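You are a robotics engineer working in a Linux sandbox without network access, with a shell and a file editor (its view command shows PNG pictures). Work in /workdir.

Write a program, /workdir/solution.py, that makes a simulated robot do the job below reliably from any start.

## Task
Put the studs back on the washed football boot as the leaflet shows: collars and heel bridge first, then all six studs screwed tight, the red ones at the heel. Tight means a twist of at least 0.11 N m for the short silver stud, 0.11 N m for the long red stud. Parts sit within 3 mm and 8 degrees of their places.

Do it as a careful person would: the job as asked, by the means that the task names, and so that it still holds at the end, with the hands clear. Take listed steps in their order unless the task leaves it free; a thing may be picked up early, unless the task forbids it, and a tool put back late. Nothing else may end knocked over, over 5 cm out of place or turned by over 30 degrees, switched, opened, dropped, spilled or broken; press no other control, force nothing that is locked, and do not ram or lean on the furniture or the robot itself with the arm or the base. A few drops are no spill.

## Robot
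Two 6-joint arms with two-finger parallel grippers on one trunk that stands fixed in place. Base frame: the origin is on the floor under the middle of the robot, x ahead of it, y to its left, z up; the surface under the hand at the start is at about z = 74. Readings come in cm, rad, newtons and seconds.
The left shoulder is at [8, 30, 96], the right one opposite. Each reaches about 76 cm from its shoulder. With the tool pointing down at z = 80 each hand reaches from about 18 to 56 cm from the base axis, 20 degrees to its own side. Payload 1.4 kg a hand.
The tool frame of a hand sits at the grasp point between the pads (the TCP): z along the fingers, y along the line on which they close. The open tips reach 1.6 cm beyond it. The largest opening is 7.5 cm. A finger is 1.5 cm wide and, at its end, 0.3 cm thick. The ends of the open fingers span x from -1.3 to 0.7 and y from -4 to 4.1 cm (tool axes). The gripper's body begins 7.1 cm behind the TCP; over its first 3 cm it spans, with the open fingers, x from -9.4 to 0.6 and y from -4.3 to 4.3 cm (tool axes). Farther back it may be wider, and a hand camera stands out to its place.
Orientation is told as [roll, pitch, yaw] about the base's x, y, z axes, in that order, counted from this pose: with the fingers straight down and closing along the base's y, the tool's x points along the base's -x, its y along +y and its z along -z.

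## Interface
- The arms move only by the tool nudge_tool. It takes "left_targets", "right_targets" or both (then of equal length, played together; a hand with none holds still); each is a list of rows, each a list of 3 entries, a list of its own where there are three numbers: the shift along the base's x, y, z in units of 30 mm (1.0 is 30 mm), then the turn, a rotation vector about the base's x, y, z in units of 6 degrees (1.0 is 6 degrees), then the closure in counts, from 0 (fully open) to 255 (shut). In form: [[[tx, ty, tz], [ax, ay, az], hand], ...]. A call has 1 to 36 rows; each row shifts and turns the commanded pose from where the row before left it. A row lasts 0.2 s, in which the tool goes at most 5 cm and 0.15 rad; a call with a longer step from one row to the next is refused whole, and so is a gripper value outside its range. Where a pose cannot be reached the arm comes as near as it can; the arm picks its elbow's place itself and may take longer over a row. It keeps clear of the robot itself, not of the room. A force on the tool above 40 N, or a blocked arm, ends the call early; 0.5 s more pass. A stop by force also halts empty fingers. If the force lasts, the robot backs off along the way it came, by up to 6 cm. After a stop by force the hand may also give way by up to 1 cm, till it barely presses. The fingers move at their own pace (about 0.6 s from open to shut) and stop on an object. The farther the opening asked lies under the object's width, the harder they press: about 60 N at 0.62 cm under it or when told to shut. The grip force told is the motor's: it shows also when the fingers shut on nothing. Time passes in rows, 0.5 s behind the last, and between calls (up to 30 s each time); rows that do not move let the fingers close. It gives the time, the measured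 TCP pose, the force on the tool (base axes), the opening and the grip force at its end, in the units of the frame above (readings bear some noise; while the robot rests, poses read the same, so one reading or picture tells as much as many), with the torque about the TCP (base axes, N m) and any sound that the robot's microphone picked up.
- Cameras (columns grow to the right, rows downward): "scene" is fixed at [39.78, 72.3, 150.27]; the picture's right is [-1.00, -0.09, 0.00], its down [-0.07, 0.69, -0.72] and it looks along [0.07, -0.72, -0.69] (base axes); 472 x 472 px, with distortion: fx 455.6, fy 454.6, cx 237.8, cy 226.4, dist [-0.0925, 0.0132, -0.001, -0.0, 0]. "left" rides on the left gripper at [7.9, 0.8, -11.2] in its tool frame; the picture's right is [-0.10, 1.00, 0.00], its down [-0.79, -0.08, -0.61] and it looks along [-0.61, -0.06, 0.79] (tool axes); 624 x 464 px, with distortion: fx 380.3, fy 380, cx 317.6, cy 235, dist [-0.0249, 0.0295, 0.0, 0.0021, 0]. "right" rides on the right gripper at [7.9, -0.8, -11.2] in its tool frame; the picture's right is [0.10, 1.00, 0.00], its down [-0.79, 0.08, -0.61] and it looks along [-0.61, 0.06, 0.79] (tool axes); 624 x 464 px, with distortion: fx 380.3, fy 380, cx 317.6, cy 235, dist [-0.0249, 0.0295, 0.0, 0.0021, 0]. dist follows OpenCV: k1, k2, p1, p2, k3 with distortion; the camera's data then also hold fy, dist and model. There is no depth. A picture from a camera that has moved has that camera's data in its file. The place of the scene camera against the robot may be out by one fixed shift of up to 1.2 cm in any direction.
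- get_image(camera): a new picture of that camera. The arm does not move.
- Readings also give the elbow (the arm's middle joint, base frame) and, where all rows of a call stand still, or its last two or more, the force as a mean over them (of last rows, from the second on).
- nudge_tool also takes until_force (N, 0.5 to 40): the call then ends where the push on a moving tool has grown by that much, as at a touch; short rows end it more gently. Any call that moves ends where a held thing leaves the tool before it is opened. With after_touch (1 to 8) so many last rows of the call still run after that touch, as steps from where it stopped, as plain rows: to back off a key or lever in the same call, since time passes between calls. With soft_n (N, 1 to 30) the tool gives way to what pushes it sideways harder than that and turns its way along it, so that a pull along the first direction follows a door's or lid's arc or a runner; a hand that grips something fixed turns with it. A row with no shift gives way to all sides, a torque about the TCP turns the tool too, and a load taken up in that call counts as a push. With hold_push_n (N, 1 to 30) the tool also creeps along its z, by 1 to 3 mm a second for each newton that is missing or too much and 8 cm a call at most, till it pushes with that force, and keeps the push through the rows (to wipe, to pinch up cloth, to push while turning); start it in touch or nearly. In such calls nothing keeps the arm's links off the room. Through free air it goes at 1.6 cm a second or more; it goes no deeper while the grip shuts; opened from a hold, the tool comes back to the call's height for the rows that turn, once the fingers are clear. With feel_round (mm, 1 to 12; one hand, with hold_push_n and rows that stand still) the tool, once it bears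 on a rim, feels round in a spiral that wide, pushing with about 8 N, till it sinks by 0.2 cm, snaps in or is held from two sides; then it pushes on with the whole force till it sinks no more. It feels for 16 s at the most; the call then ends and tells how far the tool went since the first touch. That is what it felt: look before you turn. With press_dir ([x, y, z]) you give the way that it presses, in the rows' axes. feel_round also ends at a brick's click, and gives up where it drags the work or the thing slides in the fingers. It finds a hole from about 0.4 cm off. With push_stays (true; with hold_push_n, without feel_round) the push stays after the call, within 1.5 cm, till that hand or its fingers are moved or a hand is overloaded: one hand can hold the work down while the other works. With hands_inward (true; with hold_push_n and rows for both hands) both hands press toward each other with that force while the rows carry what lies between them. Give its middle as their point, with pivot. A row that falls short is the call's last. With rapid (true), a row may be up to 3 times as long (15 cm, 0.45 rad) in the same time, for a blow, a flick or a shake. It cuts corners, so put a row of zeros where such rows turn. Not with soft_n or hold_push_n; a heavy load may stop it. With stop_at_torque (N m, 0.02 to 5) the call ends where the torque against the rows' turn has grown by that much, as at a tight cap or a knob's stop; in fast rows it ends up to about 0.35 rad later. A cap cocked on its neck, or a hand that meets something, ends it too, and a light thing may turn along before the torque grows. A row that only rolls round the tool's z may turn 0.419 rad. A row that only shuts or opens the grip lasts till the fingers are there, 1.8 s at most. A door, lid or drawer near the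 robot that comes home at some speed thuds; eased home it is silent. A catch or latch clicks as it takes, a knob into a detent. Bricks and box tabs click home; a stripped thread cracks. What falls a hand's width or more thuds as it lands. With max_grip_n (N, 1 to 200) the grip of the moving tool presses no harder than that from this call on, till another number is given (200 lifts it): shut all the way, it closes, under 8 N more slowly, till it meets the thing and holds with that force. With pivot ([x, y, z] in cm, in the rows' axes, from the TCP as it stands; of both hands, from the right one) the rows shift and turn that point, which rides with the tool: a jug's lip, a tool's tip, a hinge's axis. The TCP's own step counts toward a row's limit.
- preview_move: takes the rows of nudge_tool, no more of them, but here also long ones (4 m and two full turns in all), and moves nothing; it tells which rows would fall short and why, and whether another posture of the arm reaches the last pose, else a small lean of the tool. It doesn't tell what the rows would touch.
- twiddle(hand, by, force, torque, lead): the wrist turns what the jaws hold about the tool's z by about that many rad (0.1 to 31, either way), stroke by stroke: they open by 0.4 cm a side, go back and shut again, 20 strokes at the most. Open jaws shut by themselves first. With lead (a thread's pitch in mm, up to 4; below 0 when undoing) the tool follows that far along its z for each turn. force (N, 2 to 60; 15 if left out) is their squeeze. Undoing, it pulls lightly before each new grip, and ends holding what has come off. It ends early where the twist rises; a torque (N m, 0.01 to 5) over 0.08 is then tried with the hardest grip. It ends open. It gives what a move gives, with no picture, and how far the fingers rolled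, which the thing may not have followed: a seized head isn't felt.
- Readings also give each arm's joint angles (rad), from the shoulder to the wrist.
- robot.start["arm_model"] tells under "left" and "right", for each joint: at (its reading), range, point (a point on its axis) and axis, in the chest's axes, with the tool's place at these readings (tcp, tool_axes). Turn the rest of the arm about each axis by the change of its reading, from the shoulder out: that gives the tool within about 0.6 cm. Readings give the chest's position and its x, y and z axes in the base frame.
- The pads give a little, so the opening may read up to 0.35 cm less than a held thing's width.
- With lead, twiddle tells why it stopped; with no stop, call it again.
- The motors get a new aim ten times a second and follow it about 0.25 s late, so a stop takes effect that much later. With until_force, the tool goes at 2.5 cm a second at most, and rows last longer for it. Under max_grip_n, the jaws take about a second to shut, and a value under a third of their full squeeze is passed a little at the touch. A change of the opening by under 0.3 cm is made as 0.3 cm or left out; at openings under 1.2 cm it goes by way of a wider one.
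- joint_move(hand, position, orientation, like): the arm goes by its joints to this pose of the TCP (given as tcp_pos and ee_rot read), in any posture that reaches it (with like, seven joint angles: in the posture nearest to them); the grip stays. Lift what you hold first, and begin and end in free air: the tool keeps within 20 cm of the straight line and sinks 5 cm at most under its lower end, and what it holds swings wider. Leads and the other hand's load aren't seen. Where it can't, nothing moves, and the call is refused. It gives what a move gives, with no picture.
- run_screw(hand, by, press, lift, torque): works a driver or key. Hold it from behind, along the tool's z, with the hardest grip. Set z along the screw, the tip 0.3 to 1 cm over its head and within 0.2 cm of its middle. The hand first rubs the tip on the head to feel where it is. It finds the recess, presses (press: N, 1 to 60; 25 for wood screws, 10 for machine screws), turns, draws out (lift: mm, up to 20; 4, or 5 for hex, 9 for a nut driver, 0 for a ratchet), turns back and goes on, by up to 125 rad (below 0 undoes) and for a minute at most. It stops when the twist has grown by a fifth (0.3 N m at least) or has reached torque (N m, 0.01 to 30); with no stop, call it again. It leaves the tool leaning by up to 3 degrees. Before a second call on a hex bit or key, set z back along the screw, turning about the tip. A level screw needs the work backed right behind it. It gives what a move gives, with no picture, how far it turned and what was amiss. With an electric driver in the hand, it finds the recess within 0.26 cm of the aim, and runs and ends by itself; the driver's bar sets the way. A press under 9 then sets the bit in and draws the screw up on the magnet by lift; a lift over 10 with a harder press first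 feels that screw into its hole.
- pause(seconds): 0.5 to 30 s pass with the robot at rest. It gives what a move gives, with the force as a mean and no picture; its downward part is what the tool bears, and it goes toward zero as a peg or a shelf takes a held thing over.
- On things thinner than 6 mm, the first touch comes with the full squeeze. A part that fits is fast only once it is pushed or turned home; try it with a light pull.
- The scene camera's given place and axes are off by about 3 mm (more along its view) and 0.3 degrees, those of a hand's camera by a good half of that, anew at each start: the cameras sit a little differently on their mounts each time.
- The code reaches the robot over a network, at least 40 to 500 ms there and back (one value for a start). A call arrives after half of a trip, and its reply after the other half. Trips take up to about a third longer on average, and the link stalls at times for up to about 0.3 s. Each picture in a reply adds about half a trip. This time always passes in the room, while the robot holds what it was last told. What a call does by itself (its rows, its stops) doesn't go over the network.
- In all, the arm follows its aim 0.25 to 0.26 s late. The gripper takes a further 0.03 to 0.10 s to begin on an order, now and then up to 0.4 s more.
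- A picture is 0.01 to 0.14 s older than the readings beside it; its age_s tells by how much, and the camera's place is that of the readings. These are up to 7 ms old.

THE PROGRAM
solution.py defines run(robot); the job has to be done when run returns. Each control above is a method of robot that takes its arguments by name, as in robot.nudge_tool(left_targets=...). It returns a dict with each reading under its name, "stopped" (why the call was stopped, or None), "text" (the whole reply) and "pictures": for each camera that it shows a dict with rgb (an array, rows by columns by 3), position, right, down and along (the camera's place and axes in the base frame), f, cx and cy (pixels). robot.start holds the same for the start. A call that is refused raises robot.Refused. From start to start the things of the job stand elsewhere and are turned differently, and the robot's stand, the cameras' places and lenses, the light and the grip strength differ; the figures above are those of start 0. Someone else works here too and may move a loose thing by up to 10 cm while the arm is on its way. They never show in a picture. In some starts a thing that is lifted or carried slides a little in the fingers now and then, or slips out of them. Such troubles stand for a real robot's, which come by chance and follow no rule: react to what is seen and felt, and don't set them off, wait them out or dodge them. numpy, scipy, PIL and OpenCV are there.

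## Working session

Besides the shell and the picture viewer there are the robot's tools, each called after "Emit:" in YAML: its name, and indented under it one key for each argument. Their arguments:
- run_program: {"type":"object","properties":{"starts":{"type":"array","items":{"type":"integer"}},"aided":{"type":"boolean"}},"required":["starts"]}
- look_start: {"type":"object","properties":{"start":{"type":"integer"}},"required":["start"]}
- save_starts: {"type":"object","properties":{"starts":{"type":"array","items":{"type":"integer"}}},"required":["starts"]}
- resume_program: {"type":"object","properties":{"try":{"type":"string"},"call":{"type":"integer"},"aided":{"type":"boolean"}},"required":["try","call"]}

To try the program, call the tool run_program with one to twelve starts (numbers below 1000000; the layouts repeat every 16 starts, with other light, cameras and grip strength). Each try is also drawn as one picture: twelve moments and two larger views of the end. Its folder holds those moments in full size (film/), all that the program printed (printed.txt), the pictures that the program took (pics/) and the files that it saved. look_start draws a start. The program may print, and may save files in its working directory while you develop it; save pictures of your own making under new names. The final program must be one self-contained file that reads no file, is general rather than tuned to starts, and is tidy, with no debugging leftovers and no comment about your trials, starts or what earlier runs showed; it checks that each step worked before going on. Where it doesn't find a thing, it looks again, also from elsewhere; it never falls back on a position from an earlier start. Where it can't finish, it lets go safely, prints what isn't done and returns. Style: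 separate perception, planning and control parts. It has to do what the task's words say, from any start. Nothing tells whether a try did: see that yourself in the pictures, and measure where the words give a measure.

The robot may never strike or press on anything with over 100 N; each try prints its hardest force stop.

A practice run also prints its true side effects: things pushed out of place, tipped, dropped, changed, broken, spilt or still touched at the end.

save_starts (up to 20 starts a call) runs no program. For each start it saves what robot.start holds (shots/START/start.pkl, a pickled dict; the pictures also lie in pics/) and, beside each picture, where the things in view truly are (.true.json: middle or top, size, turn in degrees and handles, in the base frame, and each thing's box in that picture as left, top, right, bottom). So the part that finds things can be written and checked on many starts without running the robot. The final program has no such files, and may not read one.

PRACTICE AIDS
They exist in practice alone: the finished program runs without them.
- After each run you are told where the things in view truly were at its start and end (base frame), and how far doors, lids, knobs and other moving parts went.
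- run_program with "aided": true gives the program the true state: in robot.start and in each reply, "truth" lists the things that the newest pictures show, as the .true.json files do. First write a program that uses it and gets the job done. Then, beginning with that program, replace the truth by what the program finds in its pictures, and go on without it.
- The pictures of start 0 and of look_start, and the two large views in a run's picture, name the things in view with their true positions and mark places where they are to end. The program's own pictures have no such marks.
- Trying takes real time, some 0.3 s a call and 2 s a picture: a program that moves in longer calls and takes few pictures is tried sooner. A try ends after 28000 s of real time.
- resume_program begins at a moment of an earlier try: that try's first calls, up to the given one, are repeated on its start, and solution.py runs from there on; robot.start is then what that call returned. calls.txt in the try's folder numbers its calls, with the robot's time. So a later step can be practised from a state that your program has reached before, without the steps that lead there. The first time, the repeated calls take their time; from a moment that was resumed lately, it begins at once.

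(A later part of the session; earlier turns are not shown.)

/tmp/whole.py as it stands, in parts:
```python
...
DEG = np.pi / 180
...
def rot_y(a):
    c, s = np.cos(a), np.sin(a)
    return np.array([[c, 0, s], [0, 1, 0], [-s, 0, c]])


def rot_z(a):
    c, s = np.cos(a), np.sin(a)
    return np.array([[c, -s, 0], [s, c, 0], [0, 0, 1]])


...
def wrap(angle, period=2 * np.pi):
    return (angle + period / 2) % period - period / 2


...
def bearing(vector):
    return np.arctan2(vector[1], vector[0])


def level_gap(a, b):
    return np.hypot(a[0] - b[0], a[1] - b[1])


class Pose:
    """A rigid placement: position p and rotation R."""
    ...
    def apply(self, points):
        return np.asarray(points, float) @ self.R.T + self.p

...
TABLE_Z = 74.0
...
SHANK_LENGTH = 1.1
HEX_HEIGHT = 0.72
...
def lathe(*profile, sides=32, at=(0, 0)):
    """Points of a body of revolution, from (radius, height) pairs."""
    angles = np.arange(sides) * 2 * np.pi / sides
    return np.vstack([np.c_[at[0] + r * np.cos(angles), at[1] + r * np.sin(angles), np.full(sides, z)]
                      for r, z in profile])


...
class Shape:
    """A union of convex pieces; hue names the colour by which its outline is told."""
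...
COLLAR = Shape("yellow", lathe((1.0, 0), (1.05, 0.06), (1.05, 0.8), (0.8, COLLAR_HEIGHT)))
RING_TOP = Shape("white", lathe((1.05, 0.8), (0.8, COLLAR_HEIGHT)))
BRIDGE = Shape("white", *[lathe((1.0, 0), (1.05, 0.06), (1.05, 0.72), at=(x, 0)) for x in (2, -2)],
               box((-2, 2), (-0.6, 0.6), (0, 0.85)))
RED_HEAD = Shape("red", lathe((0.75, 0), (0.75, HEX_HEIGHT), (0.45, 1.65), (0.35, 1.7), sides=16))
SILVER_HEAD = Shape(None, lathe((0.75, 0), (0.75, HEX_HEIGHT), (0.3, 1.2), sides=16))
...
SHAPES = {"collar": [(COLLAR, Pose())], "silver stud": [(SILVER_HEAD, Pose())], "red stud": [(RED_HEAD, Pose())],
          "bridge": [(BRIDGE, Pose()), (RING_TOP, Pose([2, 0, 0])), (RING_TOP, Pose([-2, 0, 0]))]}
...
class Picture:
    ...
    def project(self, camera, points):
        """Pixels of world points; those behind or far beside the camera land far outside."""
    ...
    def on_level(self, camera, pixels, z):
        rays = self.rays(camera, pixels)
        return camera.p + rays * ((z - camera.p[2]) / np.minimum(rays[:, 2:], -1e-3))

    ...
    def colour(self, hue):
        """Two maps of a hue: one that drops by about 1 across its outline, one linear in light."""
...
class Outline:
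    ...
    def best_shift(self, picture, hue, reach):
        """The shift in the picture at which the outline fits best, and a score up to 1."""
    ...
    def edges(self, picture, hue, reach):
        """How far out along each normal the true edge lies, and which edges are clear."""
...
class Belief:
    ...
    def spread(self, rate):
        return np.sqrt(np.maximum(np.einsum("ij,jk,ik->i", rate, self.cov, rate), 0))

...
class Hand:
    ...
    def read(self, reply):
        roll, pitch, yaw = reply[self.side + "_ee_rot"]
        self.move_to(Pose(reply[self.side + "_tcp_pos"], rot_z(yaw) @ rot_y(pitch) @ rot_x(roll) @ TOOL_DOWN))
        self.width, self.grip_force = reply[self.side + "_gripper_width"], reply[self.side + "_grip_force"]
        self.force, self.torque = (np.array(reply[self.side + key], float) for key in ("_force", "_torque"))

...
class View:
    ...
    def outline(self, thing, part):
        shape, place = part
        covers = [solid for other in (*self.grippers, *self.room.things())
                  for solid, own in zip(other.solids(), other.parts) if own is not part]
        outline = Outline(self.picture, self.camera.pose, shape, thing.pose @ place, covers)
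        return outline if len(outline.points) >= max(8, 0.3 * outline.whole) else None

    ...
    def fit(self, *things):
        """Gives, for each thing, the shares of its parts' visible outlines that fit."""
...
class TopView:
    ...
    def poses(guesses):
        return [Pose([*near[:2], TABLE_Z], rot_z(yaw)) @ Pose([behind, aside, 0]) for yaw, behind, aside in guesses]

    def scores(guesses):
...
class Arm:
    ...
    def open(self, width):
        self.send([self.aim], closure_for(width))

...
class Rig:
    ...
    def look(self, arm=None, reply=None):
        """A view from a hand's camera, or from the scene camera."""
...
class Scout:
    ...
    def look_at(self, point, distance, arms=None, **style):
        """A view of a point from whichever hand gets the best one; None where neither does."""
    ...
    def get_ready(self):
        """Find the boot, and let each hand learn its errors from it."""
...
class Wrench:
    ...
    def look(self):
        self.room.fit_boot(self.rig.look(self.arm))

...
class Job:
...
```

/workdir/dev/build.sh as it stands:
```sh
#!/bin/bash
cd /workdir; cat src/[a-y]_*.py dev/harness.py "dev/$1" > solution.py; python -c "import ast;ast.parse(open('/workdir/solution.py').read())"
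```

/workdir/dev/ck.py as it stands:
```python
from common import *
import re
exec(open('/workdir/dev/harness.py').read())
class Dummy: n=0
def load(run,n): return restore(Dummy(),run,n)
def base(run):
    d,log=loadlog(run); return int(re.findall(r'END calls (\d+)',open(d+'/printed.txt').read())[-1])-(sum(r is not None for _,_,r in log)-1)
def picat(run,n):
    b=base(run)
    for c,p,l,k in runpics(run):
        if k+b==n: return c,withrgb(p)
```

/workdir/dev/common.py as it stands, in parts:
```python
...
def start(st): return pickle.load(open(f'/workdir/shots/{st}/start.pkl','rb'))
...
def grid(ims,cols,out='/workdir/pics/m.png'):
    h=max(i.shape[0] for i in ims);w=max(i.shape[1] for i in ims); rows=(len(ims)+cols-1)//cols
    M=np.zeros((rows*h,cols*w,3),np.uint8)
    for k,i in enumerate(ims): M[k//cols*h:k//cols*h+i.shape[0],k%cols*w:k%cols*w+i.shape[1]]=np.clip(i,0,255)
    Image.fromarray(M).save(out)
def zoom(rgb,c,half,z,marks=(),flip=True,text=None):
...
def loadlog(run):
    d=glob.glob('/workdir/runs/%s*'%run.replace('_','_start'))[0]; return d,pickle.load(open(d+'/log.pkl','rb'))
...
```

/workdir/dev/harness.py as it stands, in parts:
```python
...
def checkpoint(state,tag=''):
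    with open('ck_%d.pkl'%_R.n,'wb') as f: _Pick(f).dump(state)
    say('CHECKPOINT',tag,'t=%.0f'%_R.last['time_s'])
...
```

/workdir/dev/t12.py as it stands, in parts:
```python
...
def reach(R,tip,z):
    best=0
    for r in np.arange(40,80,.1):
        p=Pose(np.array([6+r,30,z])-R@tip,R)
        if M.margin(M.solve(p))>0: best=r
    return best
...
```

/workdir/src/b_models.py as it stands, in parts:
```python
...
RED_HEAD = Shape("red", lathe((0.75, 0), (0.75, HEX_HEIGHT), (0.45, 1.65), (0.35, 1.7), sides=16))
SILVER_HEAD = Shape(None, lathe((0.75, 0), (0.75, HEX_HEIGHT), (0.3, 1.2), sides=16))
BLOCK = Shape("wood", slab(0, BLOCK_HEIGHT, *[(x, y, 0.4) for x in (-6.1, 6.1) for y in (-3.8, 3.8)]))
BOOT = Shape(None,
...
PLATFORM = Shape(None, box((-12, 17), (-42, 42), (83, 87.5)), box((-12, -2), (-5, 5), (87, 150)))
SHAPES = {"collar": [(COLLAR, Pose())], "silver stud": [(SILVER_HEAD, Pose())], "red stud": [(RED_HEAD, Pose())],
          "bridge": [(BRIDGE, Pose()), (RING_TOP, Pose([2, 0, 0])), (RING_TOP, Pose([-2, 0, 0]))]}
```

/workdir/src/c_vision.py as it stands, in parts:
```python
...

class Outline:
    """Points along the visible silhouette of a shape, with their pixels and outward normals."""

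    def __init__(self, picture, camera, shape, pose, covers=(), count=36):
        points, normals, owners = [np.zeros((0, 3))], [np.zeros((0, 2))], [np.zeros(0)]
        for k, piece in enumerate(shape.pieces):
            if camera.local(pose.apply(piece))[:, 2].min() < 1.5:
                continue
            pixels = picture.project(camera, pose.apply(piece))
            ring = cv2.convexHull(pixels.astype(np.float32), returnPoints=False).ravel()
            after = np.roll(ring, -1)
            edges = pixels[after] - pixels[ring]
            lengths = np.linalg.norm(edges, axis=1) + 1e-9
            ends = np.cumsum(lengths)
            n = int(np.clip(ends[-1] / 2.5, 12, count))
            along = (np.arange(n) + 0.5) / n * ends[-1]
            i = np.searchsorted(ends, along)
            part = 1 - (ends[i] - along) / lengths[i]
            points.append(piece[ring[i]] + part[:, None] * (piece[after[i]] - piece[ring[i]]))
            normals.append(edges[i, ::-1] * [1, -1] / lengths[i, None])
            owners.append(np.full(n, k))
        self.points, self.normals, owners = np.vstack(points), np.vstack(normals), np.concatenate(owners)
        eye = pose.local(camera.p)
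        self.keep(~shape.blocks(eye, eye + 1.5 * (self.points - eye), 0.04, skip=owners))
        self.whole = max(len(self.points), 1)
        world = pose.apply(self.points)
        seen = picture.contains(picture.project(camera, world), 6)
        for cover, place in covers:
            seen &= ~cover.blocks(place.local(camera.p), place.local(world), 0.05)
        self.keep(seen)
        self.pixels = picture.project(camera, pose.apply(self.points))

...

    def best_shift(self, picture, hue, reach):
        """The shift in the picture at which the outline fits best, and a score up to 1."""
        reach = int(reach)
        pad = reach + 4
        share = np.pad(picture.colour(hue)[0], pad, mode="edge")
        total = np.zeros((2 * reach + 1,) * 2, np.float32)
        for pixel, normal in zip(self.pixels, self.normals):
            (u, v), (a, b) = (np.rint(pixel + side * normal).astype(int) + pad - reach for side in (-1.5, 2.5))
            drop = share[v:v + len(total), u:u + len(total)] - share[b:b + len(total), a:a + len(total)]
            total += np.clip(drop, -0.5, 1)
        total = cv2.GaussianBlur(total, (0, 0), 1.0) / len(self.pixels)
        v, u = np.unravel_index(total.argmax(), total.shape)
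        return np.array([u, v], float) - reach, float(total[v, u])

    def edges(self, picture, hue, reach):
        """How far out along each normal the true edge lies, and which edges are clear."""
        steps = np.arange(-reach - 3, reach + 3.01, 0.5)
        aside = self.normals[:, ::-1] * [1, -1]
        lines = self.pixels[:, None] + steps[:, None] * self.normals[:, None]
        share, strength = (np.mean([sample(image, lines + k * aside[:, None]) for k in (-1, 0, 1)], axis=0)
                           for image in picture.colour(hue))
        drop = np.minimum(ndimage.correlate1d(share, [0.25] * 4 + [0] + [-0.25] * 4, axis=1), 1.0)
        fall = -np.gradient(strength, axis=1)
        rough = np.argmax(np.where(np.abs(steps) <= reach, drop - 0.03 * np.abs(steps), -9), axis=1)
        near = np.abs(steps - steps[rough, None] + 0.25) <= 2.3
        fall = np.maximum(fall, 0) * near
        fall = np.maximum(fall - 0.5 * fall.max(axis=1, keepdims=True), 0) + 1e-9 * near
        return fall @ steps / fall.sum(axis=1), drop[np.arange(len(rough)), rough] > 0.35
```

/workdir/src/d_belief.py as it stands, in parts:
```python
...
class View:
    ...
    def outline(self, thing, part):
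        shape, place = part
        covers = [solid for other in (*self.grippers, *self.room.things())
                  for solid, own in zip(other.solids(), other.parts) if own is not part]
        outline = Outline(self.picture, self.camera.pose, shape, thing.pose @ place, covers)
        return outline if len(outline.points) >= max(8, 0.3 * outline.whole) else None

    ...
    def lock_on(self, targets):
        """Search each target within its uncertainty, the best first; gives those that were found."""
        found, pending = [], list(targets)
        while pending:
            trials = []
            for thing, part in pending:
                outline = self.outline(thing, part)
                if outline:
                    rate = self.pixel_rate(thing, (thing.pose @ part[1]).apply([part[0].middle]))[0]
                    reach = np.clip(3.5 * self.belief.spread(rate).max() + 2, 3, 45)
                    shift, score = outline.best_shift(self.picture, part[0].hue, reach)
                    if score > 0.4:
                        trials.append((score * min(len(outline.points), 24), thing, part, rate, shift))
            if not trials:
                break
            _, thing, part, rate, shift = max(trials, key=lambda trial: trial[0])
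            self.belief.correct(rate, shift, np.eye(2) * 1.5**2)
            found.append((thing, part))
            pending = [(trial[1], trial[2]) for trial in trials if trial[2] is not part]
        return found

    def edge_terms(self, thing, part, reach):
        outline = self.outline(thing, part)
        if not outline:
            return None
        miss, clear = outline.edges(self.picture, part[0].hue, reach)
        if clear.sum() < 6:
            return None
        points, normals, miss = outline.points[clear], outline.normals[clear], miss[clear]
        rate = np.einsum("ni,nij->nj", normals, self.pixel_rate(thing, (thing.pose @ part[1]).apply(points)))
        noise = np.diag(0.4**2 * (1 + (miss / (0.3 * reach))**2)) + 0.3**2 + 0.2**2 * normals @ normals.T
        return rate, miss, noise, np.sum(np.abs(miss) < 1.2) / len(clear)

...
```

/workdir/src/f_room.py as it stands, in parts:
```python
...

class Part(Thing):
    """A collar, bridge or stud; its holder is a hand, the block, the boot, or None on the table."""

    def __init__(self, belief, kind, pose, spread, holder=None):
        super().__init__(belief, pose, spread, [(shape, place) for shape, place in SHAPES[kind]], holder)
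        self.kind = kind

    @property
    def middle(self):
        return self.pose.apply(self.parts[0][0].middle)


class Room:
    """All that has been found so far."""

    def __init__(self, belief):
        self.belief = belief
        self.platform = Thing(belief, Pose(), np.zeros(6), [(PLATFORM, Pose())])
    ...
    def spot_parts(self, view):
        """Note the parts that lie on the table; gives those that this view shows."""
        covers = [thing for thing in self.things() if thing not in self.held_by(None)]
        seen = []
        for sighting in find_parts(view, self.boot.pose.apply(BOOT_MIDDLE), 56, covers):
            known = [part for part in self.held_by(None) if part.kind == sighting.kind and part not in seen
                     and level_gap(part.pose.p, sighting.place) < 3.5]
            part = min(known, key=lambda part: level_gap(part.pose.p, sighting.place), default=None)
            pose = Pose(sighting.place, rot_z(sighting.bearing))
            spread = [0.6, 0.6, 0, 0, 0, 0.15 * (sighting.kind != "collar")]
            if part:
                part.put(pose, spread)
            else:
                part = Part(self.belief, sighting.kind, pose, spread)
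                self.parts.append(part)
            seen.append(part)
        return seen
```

View /workdir/pics/m.png

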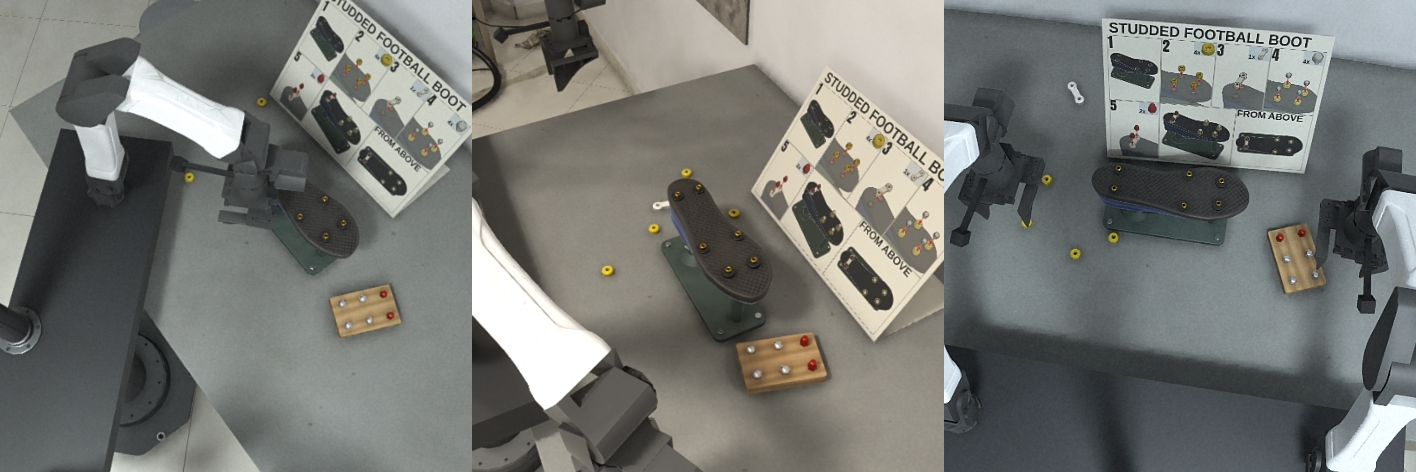

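```bash
cd /workdir; rm -rf /tmp/src_ctx5; cp -r src /tmp/src_ctx5; cat > dev/ed.py <<'E'
def sub(f,a,b,count=1):
    import glob
    f=glob.glob('/workdir/src/%s*.py'%f)[0]; s=open(f).read()
    assert s.count(a)>=1,(f,a[:60]); assert count!=1 or s.count(a)==1,('many',f,a[:60])
    open(f,'w').write(s.replace(a,b))
def between(f,a,b,new):
    import glob
    f=glob.glob('/workdir/src/%s*.py'%f)[0]; s=open(f).read()
    i=s.index(a); j=s.index(b,i) if b else len(s)
    open(f,'w').write(s[:i]+new+s[j:])
E
cd dev; python - <<'E'
from ed import *
# shapes
sub('b','''SILVER_HEAD = Shape(None, lathe((0.75, 0), (0.75, HEX_HEIGHT), (0.3, 1.2), sides=16))
''','''SILVER_HEAD = Shape(None, lathe((0.7, 0), (0.7, HEX_HEIGHT), (0.3, 1.2), sides=16))
SHANK = Shape("white", lathe((0.25, 0), (0.25, -SHANK_LENGTH), sides=12))
''')
between('b','SHAPES = {',None,'''SHAPES = {"collar": [(COLLAR, Pose())], "silver stud": [(SILVER_HEAD, Pose())], "red stud": [(RED_HEAD, Pose())],
          "bridge": [(BRIDGE, Pose()), (RING_TOP, Pose([2, 0, 0])), (RING_TOP, Pose([-2, 0, 0]))]}
SHAPES_ON_TABLE = {**SHAPES, "red stud": [(RED_HEAD, Pose()), (SHANK, Pose())],
                   "silver stud": [(Shape("white", *SILVER_HEAD.pieces), Pose()), (SHANK, Pose())]}


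def resting(kind, place, yaw):
    """The pose of a part that rests on the table; a stud lies on its side with its head toward the yaw."""
    ground = Pose([*place[:2], TABLE_Z], rot_z(yaw))
    return ground @ Pose([-0.2, 0, 0.67], rot_y(np.pi / 2)) if "stud" in kind else ground
''')
# vision
sub('c','covers=(), count=36):','covers=()):')
sub('c','n = int(np.clip(ends[-1] / 2.5, 12, count))','n = int(np.clip(ends[-1] / 2.5, 12, 32 + ends[-1] / 40))')
between('c','    def best_shift(','    def edges(','''    def matches(self, picture, hue, reach):
        """How many of the points lie on an edge of the hue, for each shift in the picture up to reach."""
        pad = reach + 4
        share = np.pad(picture.colour(hue)[0], pad, mode="edge")
        total = np.zeros((2 * reach + 1,) * 2, np.float32)
        for pixel, normal in zip(self.pixels, self.normals):
            (u, v), (a, b) = (np.rint(pixel + side * normal).astype(int) + pad - reach for side in (-1.5, 2.5))
            drop = share[v:v + len(total), u:u + len(total)] - share[b:b + len(total), a:a + len(total)]
            total += np.clip(drop, -0.5, 1)
        return cv2.GaussianBlur(total, (0, 0), 1.0)

''')
sub('c','''class Outline:''','''def peak(scores):
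    """The place of a map's highest score, counted from the map's middle, and that score."""
    v, u = np.unravel_index(scores.argmax(), scores.shape)
    return np.array([u, v], float) - len(scores) // 2, float(scores[v, u])


class Outline:''')
sub('d','max(8, 0.3 * outline.whole)','np.clip(0.3 * outline.whole, 8, 13)')
sub('d','''                    reach = np.clip(3.5 * self.belief.spread(rate).max() + 2, 3, 45)
                    shift, score = outline.best_shift(self.picture, part[0].hue, reach)
''','''                    reach = int(np.clip(3.5 * self.belief.spread(rate).max() + 2, 3, 45))
                    shift, score = peak(outline.matches(self.picture, part[0].hue, reach) / len(outline.points))
''')
sub('d','''    def edge_terms(''','''    def best_of(self, thing, poses, reach):
        """Of the poses that a thing in the room may have, each shifted on its level by up to reach, the one that fits best."""
        picture, camera, trials = self.picture, self.camera.pose, []
        for pose in poses:
            thing.put(pose, np.zeros(6))
            outlines = [(self.outline(thing, part), part[0].hue) for part in thing.parts]
            outlines = [(outline, hue) for outline, hue in outlines if outline]
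            if outlines:
                pixels = int(reach * picture.focal[0] / np.linalg.norm(pose.p - camera.p))
                shift, score = peak(sum(outline.matches(picture, hue, pixels) for outline, hue in outlines))
                place = picture.on_level(camera, picture.project(camera, pose.p) + shift, pose.p[2])[0]
                trials.append((score / (sum(len(outline.points) for outline, _ in outlines) + 10), Pose(place, pose.R)))
        return max(trials, key=lambda trial: trial[0], default=(0.0, poses[0]))

    def edge_terms(''')
# room
between('f','class Part(','    @property\n    def middle','''class Part(Thing):
    """A collar, bridge or stud; its holder is a hand, the block, the boot, or None on the table."""

    def __init__(self, belief, kind, pose, spread, holder=None):
        super().__init__(belief, pose, np.zeros(6))
        self.kind = kind
        self.put(pose, spread, holder)

    def put(self, pose, spread, holder=None):
        super().put(pose, spread, holder)
        self.parts = [(shape, place) for shape, place in (SHAPES if holder else SHAPES_ON_TABLE)[self.kind]]

    def rest(self, pose, spread):
        """It lies on the table, at about this pose."""
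        self.put(pose, [spread, spread, 0.04 * ("stud" in self.kind), 0, 0, 0.15 * (self.kind != "collar")])

''')
between('f','            pose = Pose(sighting.place','            seen.append(part)','''            pose = resting(sighting.kind, sighting.place, sighting.bearing)
            if not part:
                part = Part(self.belief, sighting.kind, pose, np.zeros(6))
                self.parts.append(part)
            part.rest(pose, 0.6)
''')
open('/workdir/src/f_room.py','a').write('''
    def examine(self, view, part):
        """Find how a part that was seen on the table lies there; tells whether it is what it seemed."""
        if "stud" in part.kind:
            place = part.pose.apply([0, 0, 0.2])
            part.rest(view.best_of(part, [resting(part.kind, place, yaw * DEG) for yaw in range(0, 360, 10)], 1.2)[1], 0.15)
        return bool(view.fit(part)[part])
''')
E
cat > t25.py <<'E'
from ck import *
job=load('025_101',698); rig=job.rig; room=job.room; arm=rig.arms[1]
ims=[]
for n in (700,702,707,709):
    room.parts=[p for p in room.parts if p.holder]
    c,p=picat('025_101',n)
    v=rig.look(arm,{'pictures':{c:p}})
    seen=room.spot_parts(v); print([(p.kind,p.pose.p) for p in seen])
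    if not seen: seen=[Part(room.belief,'silver stud',resting('stud',[50.9,-31.7],0),np.zeros(6))]; room.parts+=seen
    part=seen[0]; place=part.pose.apply([0,0,.2])
    print(' '.join('%d'%(100*v.best_of(part,[resting(part.kind,place,y*DEG)],1.2)[0]) for y in range(0,360,10)))
    part.rest(resting(part.kind,place,0),.6)
    t=time.time(); print(room.examine(v,part),v.fit(part)[part],part.pose.p,bearing(part.pose.R[:,2])/DEG,time.time()-t)
    marks=[(o.pixels,(0,255,255)) for pt in part.parts for o in [v.outline(part,pt)] if o]
    ims.append(zoom(p['rgb'],v.picture.project(v.camera.pose,part.pose.p)[0],40,4,marks))
grid(ims,4)
E
python t25.py
```

```text
[('bridge', array([ 59.24, -17.58,  74.  ])), ('bridge', array([ 65.48, -10.55,  74.  ])), ('silver stud', array([ 51.05, -31.61,  74.67]))]
11 13 12 17 20 19 9 7 5 3 0 1 1 3 4 3 5 8 11 13 12 17 21 20 9 7 5 3 0 1 1 3 4 3 5 8
False [] [ 59.24 -17.58  74.  ] 0.0 0.04800772666931152
[]
49 29 27 31 35 36 34 32 28 24 26 32 34 32 35 36 39 46 52 45 41 40 37 33 28 24 24 25 28 28 28 28 27 30 37 57
True [np.float64(0.6333333333333333)] [ 50.64 -31.75  74.68] -3.9371837637502156 0.24381184577941895
[('bridge', array([ 59.42, -17.62,  74.  ])), ('bridge', array([ 65.56, -10.76,  74.  ])), ('silver stud', array([ 51.11, -31.62,  74.67]))]
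11 13 12 17 21 19 11 7 5 2 0 0 3 3 4 4 5 10 11 13 12 17 21 20 10 7 5 3 0 0 3 3 4 4 5 9
False [] [ 59.42 -17.62  74.  ] 0.0 0.020386695861816406
[('silver stud', array([ 50.82, -31.65,  74.67]))]
44 30 25 25 31 35 32 31 28 23 25 31 34 32 34 38 38 52 52 45 50 40 36 32 26 22 25 25 27 28 31 26 25 29 33 54
True [np.float64(0.6)] [ 50.69 -31.85  74.68] -4.669051814684336 0.24596548080444336
```

```bash
cd /workdir/dev; sed -i "s/    seen=room.spot_parts(v); print.*/    seen=[p for p in room.spot_parts(v) if 'stud' in p.kind]/" t25.py; python t25.py
```

```text
48 31 26 32 39 40 34 30 28 30 36 39 38 34 34 36 42 40 41 38 34 35 34 36 35 32 31 31 33 38 37 30 24 22 45 55
True [np.float64(0.7916666666666666), np.float64(0.35714285714285715)] [ 50.76 -31.92  74.66] -9.405046635247729 0.2398529052734375
48 29 27 32 35 36 33 32 27 23 26 32 34 32 35 36 40 43 51 44 42 39 38 33 26 25 24 26 28 28 27 27 26 29 37 58
True [np.float64(0.6333333333333333)] [ 50.65 -31.75  74.68] -2.2853213368614247 0.22219443321228027
50 32 25 32 41 39 36 30 29 33 37 40 37 35 35 37 42 41 42 38 38 35 34 35 37 34 33 28 33 40 39 28 23 23 45 56
True [np.float64(0.75)] [ 50.81 -31.97  74.67] -9.808378820954765 0.23387908935546875
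44 29 28 32 34 34 32 31 27 24 25 31 35 34 35 37 38 46 53 52 48 40 35 30 28 24 25 26 27 28 31 26 26 29 35 55
True [np.float64(0.6)] [ 50.71 -31.83  74.68] -4.315965772125343 0.22403669357299805
```

View /workdir/pics/m.png

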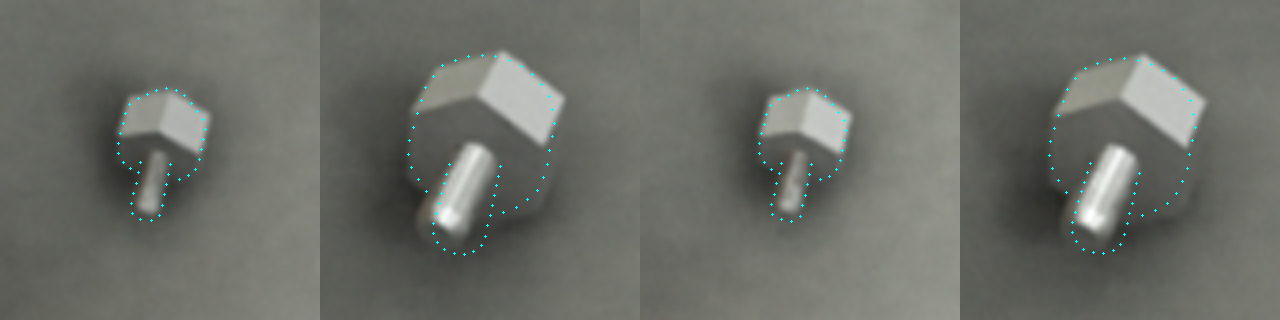

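```bash
cd /workdir; cat > dev/x8.py <<'E'
def main(robot):
    job=Job(robot); sc=job.scout; sc.get_ready(); room=job.room
    T=[t for t in robot.start['truth'] if 'silver' in t['name'] and t['tilt']>45]
    print(T)
    p=np.array(T[0]['centre'])
    arm=job.rig.arms[1]
    checkpoint(job,'ready')
    for turn,tilt,dist in ((0,0,20),(-40,0,20),(-80,0,20),(40,0,20),(80,0,20),(0,15,27)):
        try: v=sc.look_at(p,dist,[arm],turn=turn*DEG,tilt=tilt*DEG)
        except Mishap as m: print(m); continue
        if v: checkpoint(job,'view')
E
dev/build.sh x8.py
```

```text
(no output)
```

Emit:
run_program:
  starts: [1,14,17,21,30]
  aided: true

```text
start 1: the program ran to its end; ended at 68 s after 35 calls; force stops 0; side effects: none; picture: runs/026_start1/film.png
truly, at the start (base frame, cm): yellow stud collar middle [34.6, 35.1, 74.5], turned 16.0 degrees; yellow stud collar middle [38.7, 49.1, 74.5], turned -49.0 degrees; yellow stud collar middle [53.6, 34.7, 74.5], turned -128.0 degrees; yellow stud collar middle [54.5, 27.7, 74.5], turned -51.0 degrees; white heel bridge middle [77.0, 37.6, 74.5], turned -70.0 degrees; short silver stud middle [50.0, -5.5, 74.7], turned 152.0 degrees; short silver stud middle [40.9, -18.1, 76.0], turned -62.0 degrees; short silver stud middle [44.4, -12.7, 76.0], turned -45.0 degrees; short silver stud middle [45.3, -17.2, 76.0], turned -28.0 degrees; long red stud middle [48.8, -11.9, 76.3], turned -11.0 degrees; long red stud middle [49.7, -16.4, 76.3], turned 6.0 degrees; stud block middle [44.8, -15.0, 75.0], turned -79.0 degrees
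truly, at the end (base frame, cm): yellow stud collar middle [34.6, 35.1, 74.5], turned 16.0 degrees; yellow stud collar middle [38.7, 49.1, 74.5], turned -49.0 degrees; yellow stud collar middle [53.6, 34.7, 74.5], turned -128.0 degrees; yellow stud collar middle [54.5, 27.7, 74.5], turned -51.0 degrees; white heel bridge middle [77.0, 37.6, 74.5], turned -70.0 degrees; short silver stud middle [50.0, -5.5, 74.7], turned 152.0 degrees; short silver stud middle [40.9, -18.1, 76.0], turned -62.0 degrees; short silver stud middle [44.4, -12.7, 76.0], turned -45.0 degrees; short silver stud middle [45.3, -17.2, 76.0], turned -28.0 degrees; long red stud middle [48.8, -11.9, 76.3], turned -11.0 degrees; long red stud middle [49.7, -16.4, 76.3], turned 6.0 degrees; stud block middle [44.8, -15.0, 75.0], turned -79.0 degrees; leaflet middle [76.1, -1.6, 87.3], turned -70.0 degrees
[{'name': 'short silver stud', 'centre': [50.0, -5.5, 74.7], 'size': [1.6, 1.4, 2.3], 'yaw': 152.0, 'tilt': 90, 'foot_top_z': [74.0, 75.4]}]
END calls 35 time 68.0 cpu 6

start 14: the program ran to its end; ended at 67 s after 31 calls; force stops 0; side effects: none; picture: runs/026_start14/film.png
truly, at the start (base frame, cm): yellow stud collar middle [41.6, 39.6, 74.5], turned 118.0 degrees; yellow stud collar middle [61.6, 27.4, 74.5], turned -64.0 degrees; yellow stud collar middle [43.0, 49.6, 74.5], turned -170.0 degrees; white heel bridge middle [67.7, 37.2, 74.5], turned -142.0 degrees; short silver stud middle [42.8, -2.7, 76.0], turned -128.0 degrees; short silver stud middle [48.3, -20.0, 74.7], turned -84.0 degrees; short silver stud middle [46.3, -5.4, 76.0], turned -94.0 degrees; short silver stud middle [43.5, -9.1, 76.0], turned -77.0 degrees; long red stud middle [49.8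, -8.2, 76.3], turned -60.0 degrees; long red stud middle [47.0, -11.8, 76.3], turned -43.0 degrees; stud block middle [44.9, -7.2, 75.0], turned -128.0 degrees; leaflet middle [80.5, 10.3, 87.3], turned -93.0 degrees
truly, at the end (base frame, cm): yellow stud collar middle [41.6, 39.6, 74.5], turned 118.0 degrees; yellow stud collar middle [57.2, 41.9, 74.5], turned -98.0 degrees; yellow stud collar middle [61.6, 27.4, 74.5], turned -64.0 degrees; yellow stud collar middle [43.0, 49.6, 74.5], turned -170.0 degrees; white heel bridge middle [67.7, 37.2, 74.5], turned -142.0 degrees; short silver stud middle [42.8, -2.7, 76.0], turned -128.0 degrees; short silver stud middle [48.3, -20.0, 74.7], turned -84.0 degrees; short silver stud middle [46.3, -5.4, 76.0], turned -94.0 degrees; short silver stud middle [43.5, -9.1, 76.0], turned -77.0 degrees; long red stud middle [49.8, -8.2, 76.3], turned -60.0 degrees; long red stud middle [47.0, -11.8, 76.3], turned -43.0 degrees; stud block middle [44.9, -7.2, 75.0], turned -128.0 degrees
[{'name': 'short silver stud', 'centre': [48.3, -20.0, 74.7], 'size': [1.6, 1.4, 2.3], 'yaw': -84.0, 'tilt': 90, 'foot_top_z': [74.0, 75.4]}]
END calls 31 time 66.1 cpu 4

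start 17: the program ran to its end; ended at 65 s after 33 calls; force stops 0; side effects: none; picture: runs/026_start17/film.png
truly, at the start (base frame, cm): yellow stud collar middle [34.6, 35.1, 74.5], turned 16.0 degrees; yellow stud collar middle [38.7, 49.1, 74.5], turned -49.0 degrees; yellow stud collar middle [53.6, 34.7, 74.5], turned -128.0 degrees; yellow stud collar middle [54.5, 27.7, 74.5], turned -51.0 degrees; white heel bridge middle [77.0, 37.6, 74.5], turned -70.0 degrees; short silver stud middle [50.0, -5.5, 74.7], turned 152.0 degrees; short silver stud middle [40.9, -18.1, 76.0], turned -62.0 degrees; short silver stud middle [44.4, -12.7, 76.0], turned -45.0 degrees; short silver stud middle [45.3, -17.2, 76.0], turned -28.0 degrees; long red stud middle [48.8, -11.9, 76.3], turned -11.0 degrees; stud block middle [44.8, -15.0, 75.0], turned -79.0 degrees
truly, at the end (base frame, cm): yellow stud collar middle [34.6, 35.1, 74.5], turned 16.0 degrees; yellow stud collar middle [38.7, 49.1, 74.5], turned -49.0 degrees; yellow stud collar middle [53.6, 34.7, 74.5], turned -128.0 degrees; yellow stud collar middle [54.5, 27.7, 74.5], turned -51.0 degrees; white heel bridge middle [77.0, 37.6, 74.5], turned -70.0 degrees; short silver stud middle [50.0, -5.5, 74.7], turned 152.0 degrees; short silver stud middle [44.4, -12.7, 76.0], turned -45.0 degrees; long red stud middle [48.8, -11.9, 76.3], turned -11.0 degrees; long red stud middle [49.7, -16.4, 76.3], turned 6.0 degrees; stud block middle [44.8, -15.0, 75.0], turned -79.0 degrees; leaflet middle [76.1, -1.6, 87.3], turned -70.0 degrees
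[{'name': 'short silver stud', 'centre': [50.0, -5.5, 74.7], 'size': [1.6, 1.4, 2.3], 'yaw': 152.0, 'tilt': 90, 'foot_top_z': [74.0, 75.4]}]
END calls 33 time 64.8 cpu 5

start 21: the program ran to its end; ended at 73 s after 31 calls; force stops 0; side effects: none; picture: runs/026_start21/film.png
truly, at the start (base frame, cm): yellow stud collar middle [28.2, 4.3, 74.5], turned 68.0 degrees; yellow stud collar middle [33.8, 23.0, 74.5], turned -116.0 degrees; yellow stud collar middle [61.6, 7.5, 74.5], turned 49.0 degrees; yellow stud collar middle [44.3, 23.0, 74.5], turned -73.0 degrees; white heel bridge middle [61.6, 15.1, 74.5], turned 30.0 degrees; short silver stud middle [38.9, -21.3, 76.0], turned -92.0 degrees; short silver stud middle [51.6, -31.6, 74.7], turned 78.0 degrees; short silver stud middle [43.4, -21.5, 76.0], turned -58.0 degrees; short silver stud middle [43.2, -26.1, 76.0], turned -41.0 degrees; long red stud middle [47.9, -21.7, 76.3], turned -24.0 degrees; long red stud middle [47.7, -26.3, 76.3], turned -7.0 degrees; stud block middle [43.3, -23.8, 75.0], turned -92.0 degrees
truly, at the end (base frame, cm): yellow stud collar middle [28.2, 4.3, 74.5], turned 68.0 degrees; yellow stud collar middle [33.8, 23.0, 74.5], turned -116.0 degrees; yellow stud collar middle [61.6, 7.5, 74.5], turned 49.0 degrees; yellow stud collar middle [44.3, 23.0, 74.5], turned -73.0 degrees; white heel bridge middle [61.6, 15.1, 74.5], turned 30.0 degrees; short silver stud middle [38.9, -21.3, 76.0], turned -92.0 degrees; short silver stud middle [51.6, -31.6, 74.7], turned 78.0 degrees; short silver stud middle [43.4, -21.5, 76.0], turned -58.0 degrees; short silver stud middle [43.2, -26.1, 76.0], turned -41.0 degrees; long red stud middle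 [47.9, -21.7, 76.3], turned -24.0 degrees; long red stud middle [47.7, -26.3, 76.3], turned -7.0 degrees; stud block middle [43.3, -23.8, 75.0], turned -92.0 degrees; leaflet middle [81.4, -1.5, 87.3], turned -86.0 degrees
[{'name': 'short silver stud', 'centre': [51.6, -31.6, 74.7], 'size': [1.6, 1.4, 2.3], 'yaw': 78.0, 'tilt': 90, 'foot_top_z': [74.0, 75.4]}]
END calls 31 time 71.7 cpu 5

start 30: the program ran to its end; ended at 63 s after 31 calls; force stops 0; side effects: none; picture: runs/026_start30/film.png
truly, at the start (base frame, cm): yellow stud collar middle [41.6, 39.6, 74.5], turned 118.0 degrees; yellow stud collar middle [61.6, 27.4, 74.5], turned -64.0 degrees; yellow stud collar middle [43.0, 49.6, 74.5], turned -170.0 degrees; white heel bridge middle [67.7, 37.2, 74.5], turned -142.0 degrees; short silver stud middle [42.8, -2.7, 76.0], turned -128.0 degrees; short silver stud middle [48.3, -20.0, 74.7], turned -84.0 degrees; short silver stud middle [46.3, -5.4, 76.0], turned -94.0 degrees; short silver stud middle [43.5, -9.1, 76.0], turned -77.0 degrees; long red stud middle [49.8, -8.2, 76.3], turned -60.0 degrees; long red stud middle [47.0, -11.8, 76.3], turned -43.0 degrees; stud block middle [44.9, -7.2, 75.0], turned -128.0 degrees; leaflet middle [80.5, 10.3, 87.3], turned -93.0 degrees
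truly, at the end (base frame, cm): yellow stud collar middle [41.6, 39.6, 74.5], turned 118.0 degrees; yellow stud collar middle [57.2, 41.9, 74.5], turned -98.0 degrees; yellow stud collar middle [61.6, 27.4, 74.5], turned -64.0 degrees; yellow stud collar middle [43.0, 49.6, 74.5], turned -170.0 degrees; white heel bridge middle [67.7, 37.2, 74.5], turned -142.0 degrees; short silver stud middle [42.8, -2.7, 76.0], turned -128.0 degrees; short silver stud middle [48.3, -20.0, 74.7], turned -84.0 degrees; short silver stud middle [46.3, -5.4, 76.0], turned -94.0 degrees; short silver stud middle [43.5, -9.1, 76.0], turned -77.0 degrees; long red stud middle [49.8, -8.2, 76.3], turned -60.0 degrees; long red stud middle [47.0, -11.8, 76.3], turned -43.0 degrees; stud block middle [44.9, -7.2, 75.0], turned -128.0 degrees
[{'name': 'short silver stud', 'centre': [48.3, -20.0, 74.7], 'size': [1.6, 1.4, 2.3], 'yaw': -84.0, 'tilt': 90, 'foot_top_z': [74.0, 75.4]}]
END calls 31 time 62.7 cpu 5
```

```bash
cd /workdir/dev; cat > t26.py <<'E'
from ck import *
exec(open('/tmp/mod.py').read()) if os.path.exists('/tmp/mod.py') else None
ims=[]
for st,H in ((1,62),(17,62),(14,186),(30,186),(21,-12)):
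    run='026_%d'%st; d,log=loadlog(run)
    T=[t for t in log[0][2]['truth'] if 'silver' in t['name'] and t['tilt']>45][0]
    cks=sorted(int(f.split('_')[-1][:-4]) for f in glob.glob(d+'/ck_*.pkl'))[1:]
    for n in cks+[None]*(6-len(cks)):
        if n is None: ims.append(np.zeros((10,10,3))); continue
        job=load(run,n); rig=job.rig; room=job.room; arm=rig.arms[1]
        c,p=picat(run,n); v=rig.look(arm,{'pictures':{c:p}})
        seen=[q for q in room.spot_parts(v) if 'stud' in q.kind]; found=len(seen)
        if not seen: seen=[Part(room.belief,'silver stud',resting('stud',np.array(T['centre'])-[.5,0,0],0),np.zeros(6))]; room.parts+=seen
        part=min(seen,key=lambda q:level_gap(q.pose.p,T['centre'])); place=part.pose.apply([0,0,.2])
        S=np.array([v.best_of(part,[resting(part.kind,place,y*DEG)],1.2)[0] for y in range(0,360,10)])
        near=np.abs(wrap(np.arange(0,360,10)-H,360))<25
        part.rest(resting(part.kind,place,0),.6); ok=room.examine(v,part); sh=v.fit(part)[part]
        print(st,n,'found',found,'right %.2f wrong %.2f'%(S[near].max(),S[~near].max()),np.array(sh),'dH %.0f'%wrap(bearing(part.pose.R[:,2])/DEG-H,360),part.pose.apply([0,0,.05])-T['centre']-(room.boot.pose.p*0))
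        marks=[(o.pixels,(0,255,255)) for pt in part.parts for o in [v.outline(part,pt)] if o]
        ims.append(zoom(p['rgb'],v.picture.project(v.camera.pose,part.pose.p)[0],36,3,marks))
grid(ims,6)
E
python t26.py
```

```text
1 24 found 3 right 0.37 wrong 0.27 [] dH -2 [-1.3  -0.03 -0.03]
1 26 found 0 right 0.46 wrong 0.44 [] dH -2 [-1.15  0.23 -0.03]
1 28 found 0 right 0.46 wrong 0.44 [0.55] dH 35 [-1.33  0.22 -0.03]
1 31 found 2 right 0.30 wrong 0.35 [] dH -122 [-0.06  2.18 -0.03]
1 33 found 1 right 0.33 wrong 0.36 [] dH 178 [-1.08  2.56 -0.03]
1 35 found 3 right 0.35 wrong 0.24 [] dH -2 [-1.27  0.2  -0.03]
17 21 found 1 right 0.35 wrong 0.27 [] dH -2 [-0.91  0.07 -0.03]
17 24 found 1 right 0.43 wrong 0.36 [0.73 0.43] dH 12 [-0.94  0.19 -0.03]
17 26 found 1 right 0.43 wrong 0.37 [0.64 0.43] dH 12 [-0.92  0.19 -0.03]
17 29 found 1 right 0.38 wrong 0.38 [] dH 168 [-0.32 -1.79 -0.03]
17 31 found 1 right 0.28 wrong 0.26 [] dH 18 [-1.03 -0.05 -0.03]
17 33 found 1 right 0.37 wrong 0.29 [] dH -2 [-0.94  0.16 -0.03]
14 21 found 1 right 0.47 wrong 0.41 [0.62] dH 2 [-0.27  0.33 -0.03]
14 23 found 1 right 0.47 wrong 0.41 [0.65] dH -1 [-0.18  0.3  -0.03]
14 25 found 0 right 0.59 wrong 0.47 [0.78 0.47] dH -1 [-0.16  0.3  -0.04]
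14 27 found 1 right 0.35 wrong 0.32 [] dH 4 [-0.26  0.38 -0.03]
14 29 found 1 right 0.38 wrong 0.25 [0.44 0.6 ] dH -0 [-0.24  0.14 -0.04]
14 31 found 1 right 0.50 wrong 0.45 [0.66] dH -2 [-0.51  0.32 -0.03]
30 21 found 1 right 0.45 wrong 0.37 [0.74] dH 2 [-0.53  0.35 -0.02]
30 23 found 1 right 0.48 wrong 0.40 [0.65] dH -0 [-0.51  0.44 -0.03]
30 25 found 1 right 0.43 wrong 0.33 [0.76] dH -0 [-0.36  0.54 -0.04]
30 27 found 1 right 0.32 wrong 0.30 [] dH 4 [-0.61  0.36 -0.03]
30 29 found 1 right 0.37 wrong 0.24 [0.55] dH 10 [-0.7   0.23 -0.03]
30 31 found 1 right 0.49 wrong 0.42 [0.72] dH -4 [-0.81  0.41 -0.03]
21 21 found 1 right 0.49 wrong 0.44 [0.76] dH 1 [-1.76 -0.66 -0.03]
21 23 found 0 right 0.64 wrong 0.49 [0.79] dH 7 [-1.73 -0.61 -0.03]
21 25 found 1 right 0.46 wrong 0.40 [0.7] dH 2 [-1.57 -0.46 -0.04]
21 27 found 1 right 0.43 wrong 0.43 [0.65] dH -45 [-1.55 -0.43 -0.03]
21 29 found 1 right 0.42 wrong 0.36 [0.85] dH -2 [-1.55 -0.67 -0.04]
21 31 found 1 right 0.48 wrong 0.41 [0.72] dH 1 [-1.65 -0.53 -0.03]
```

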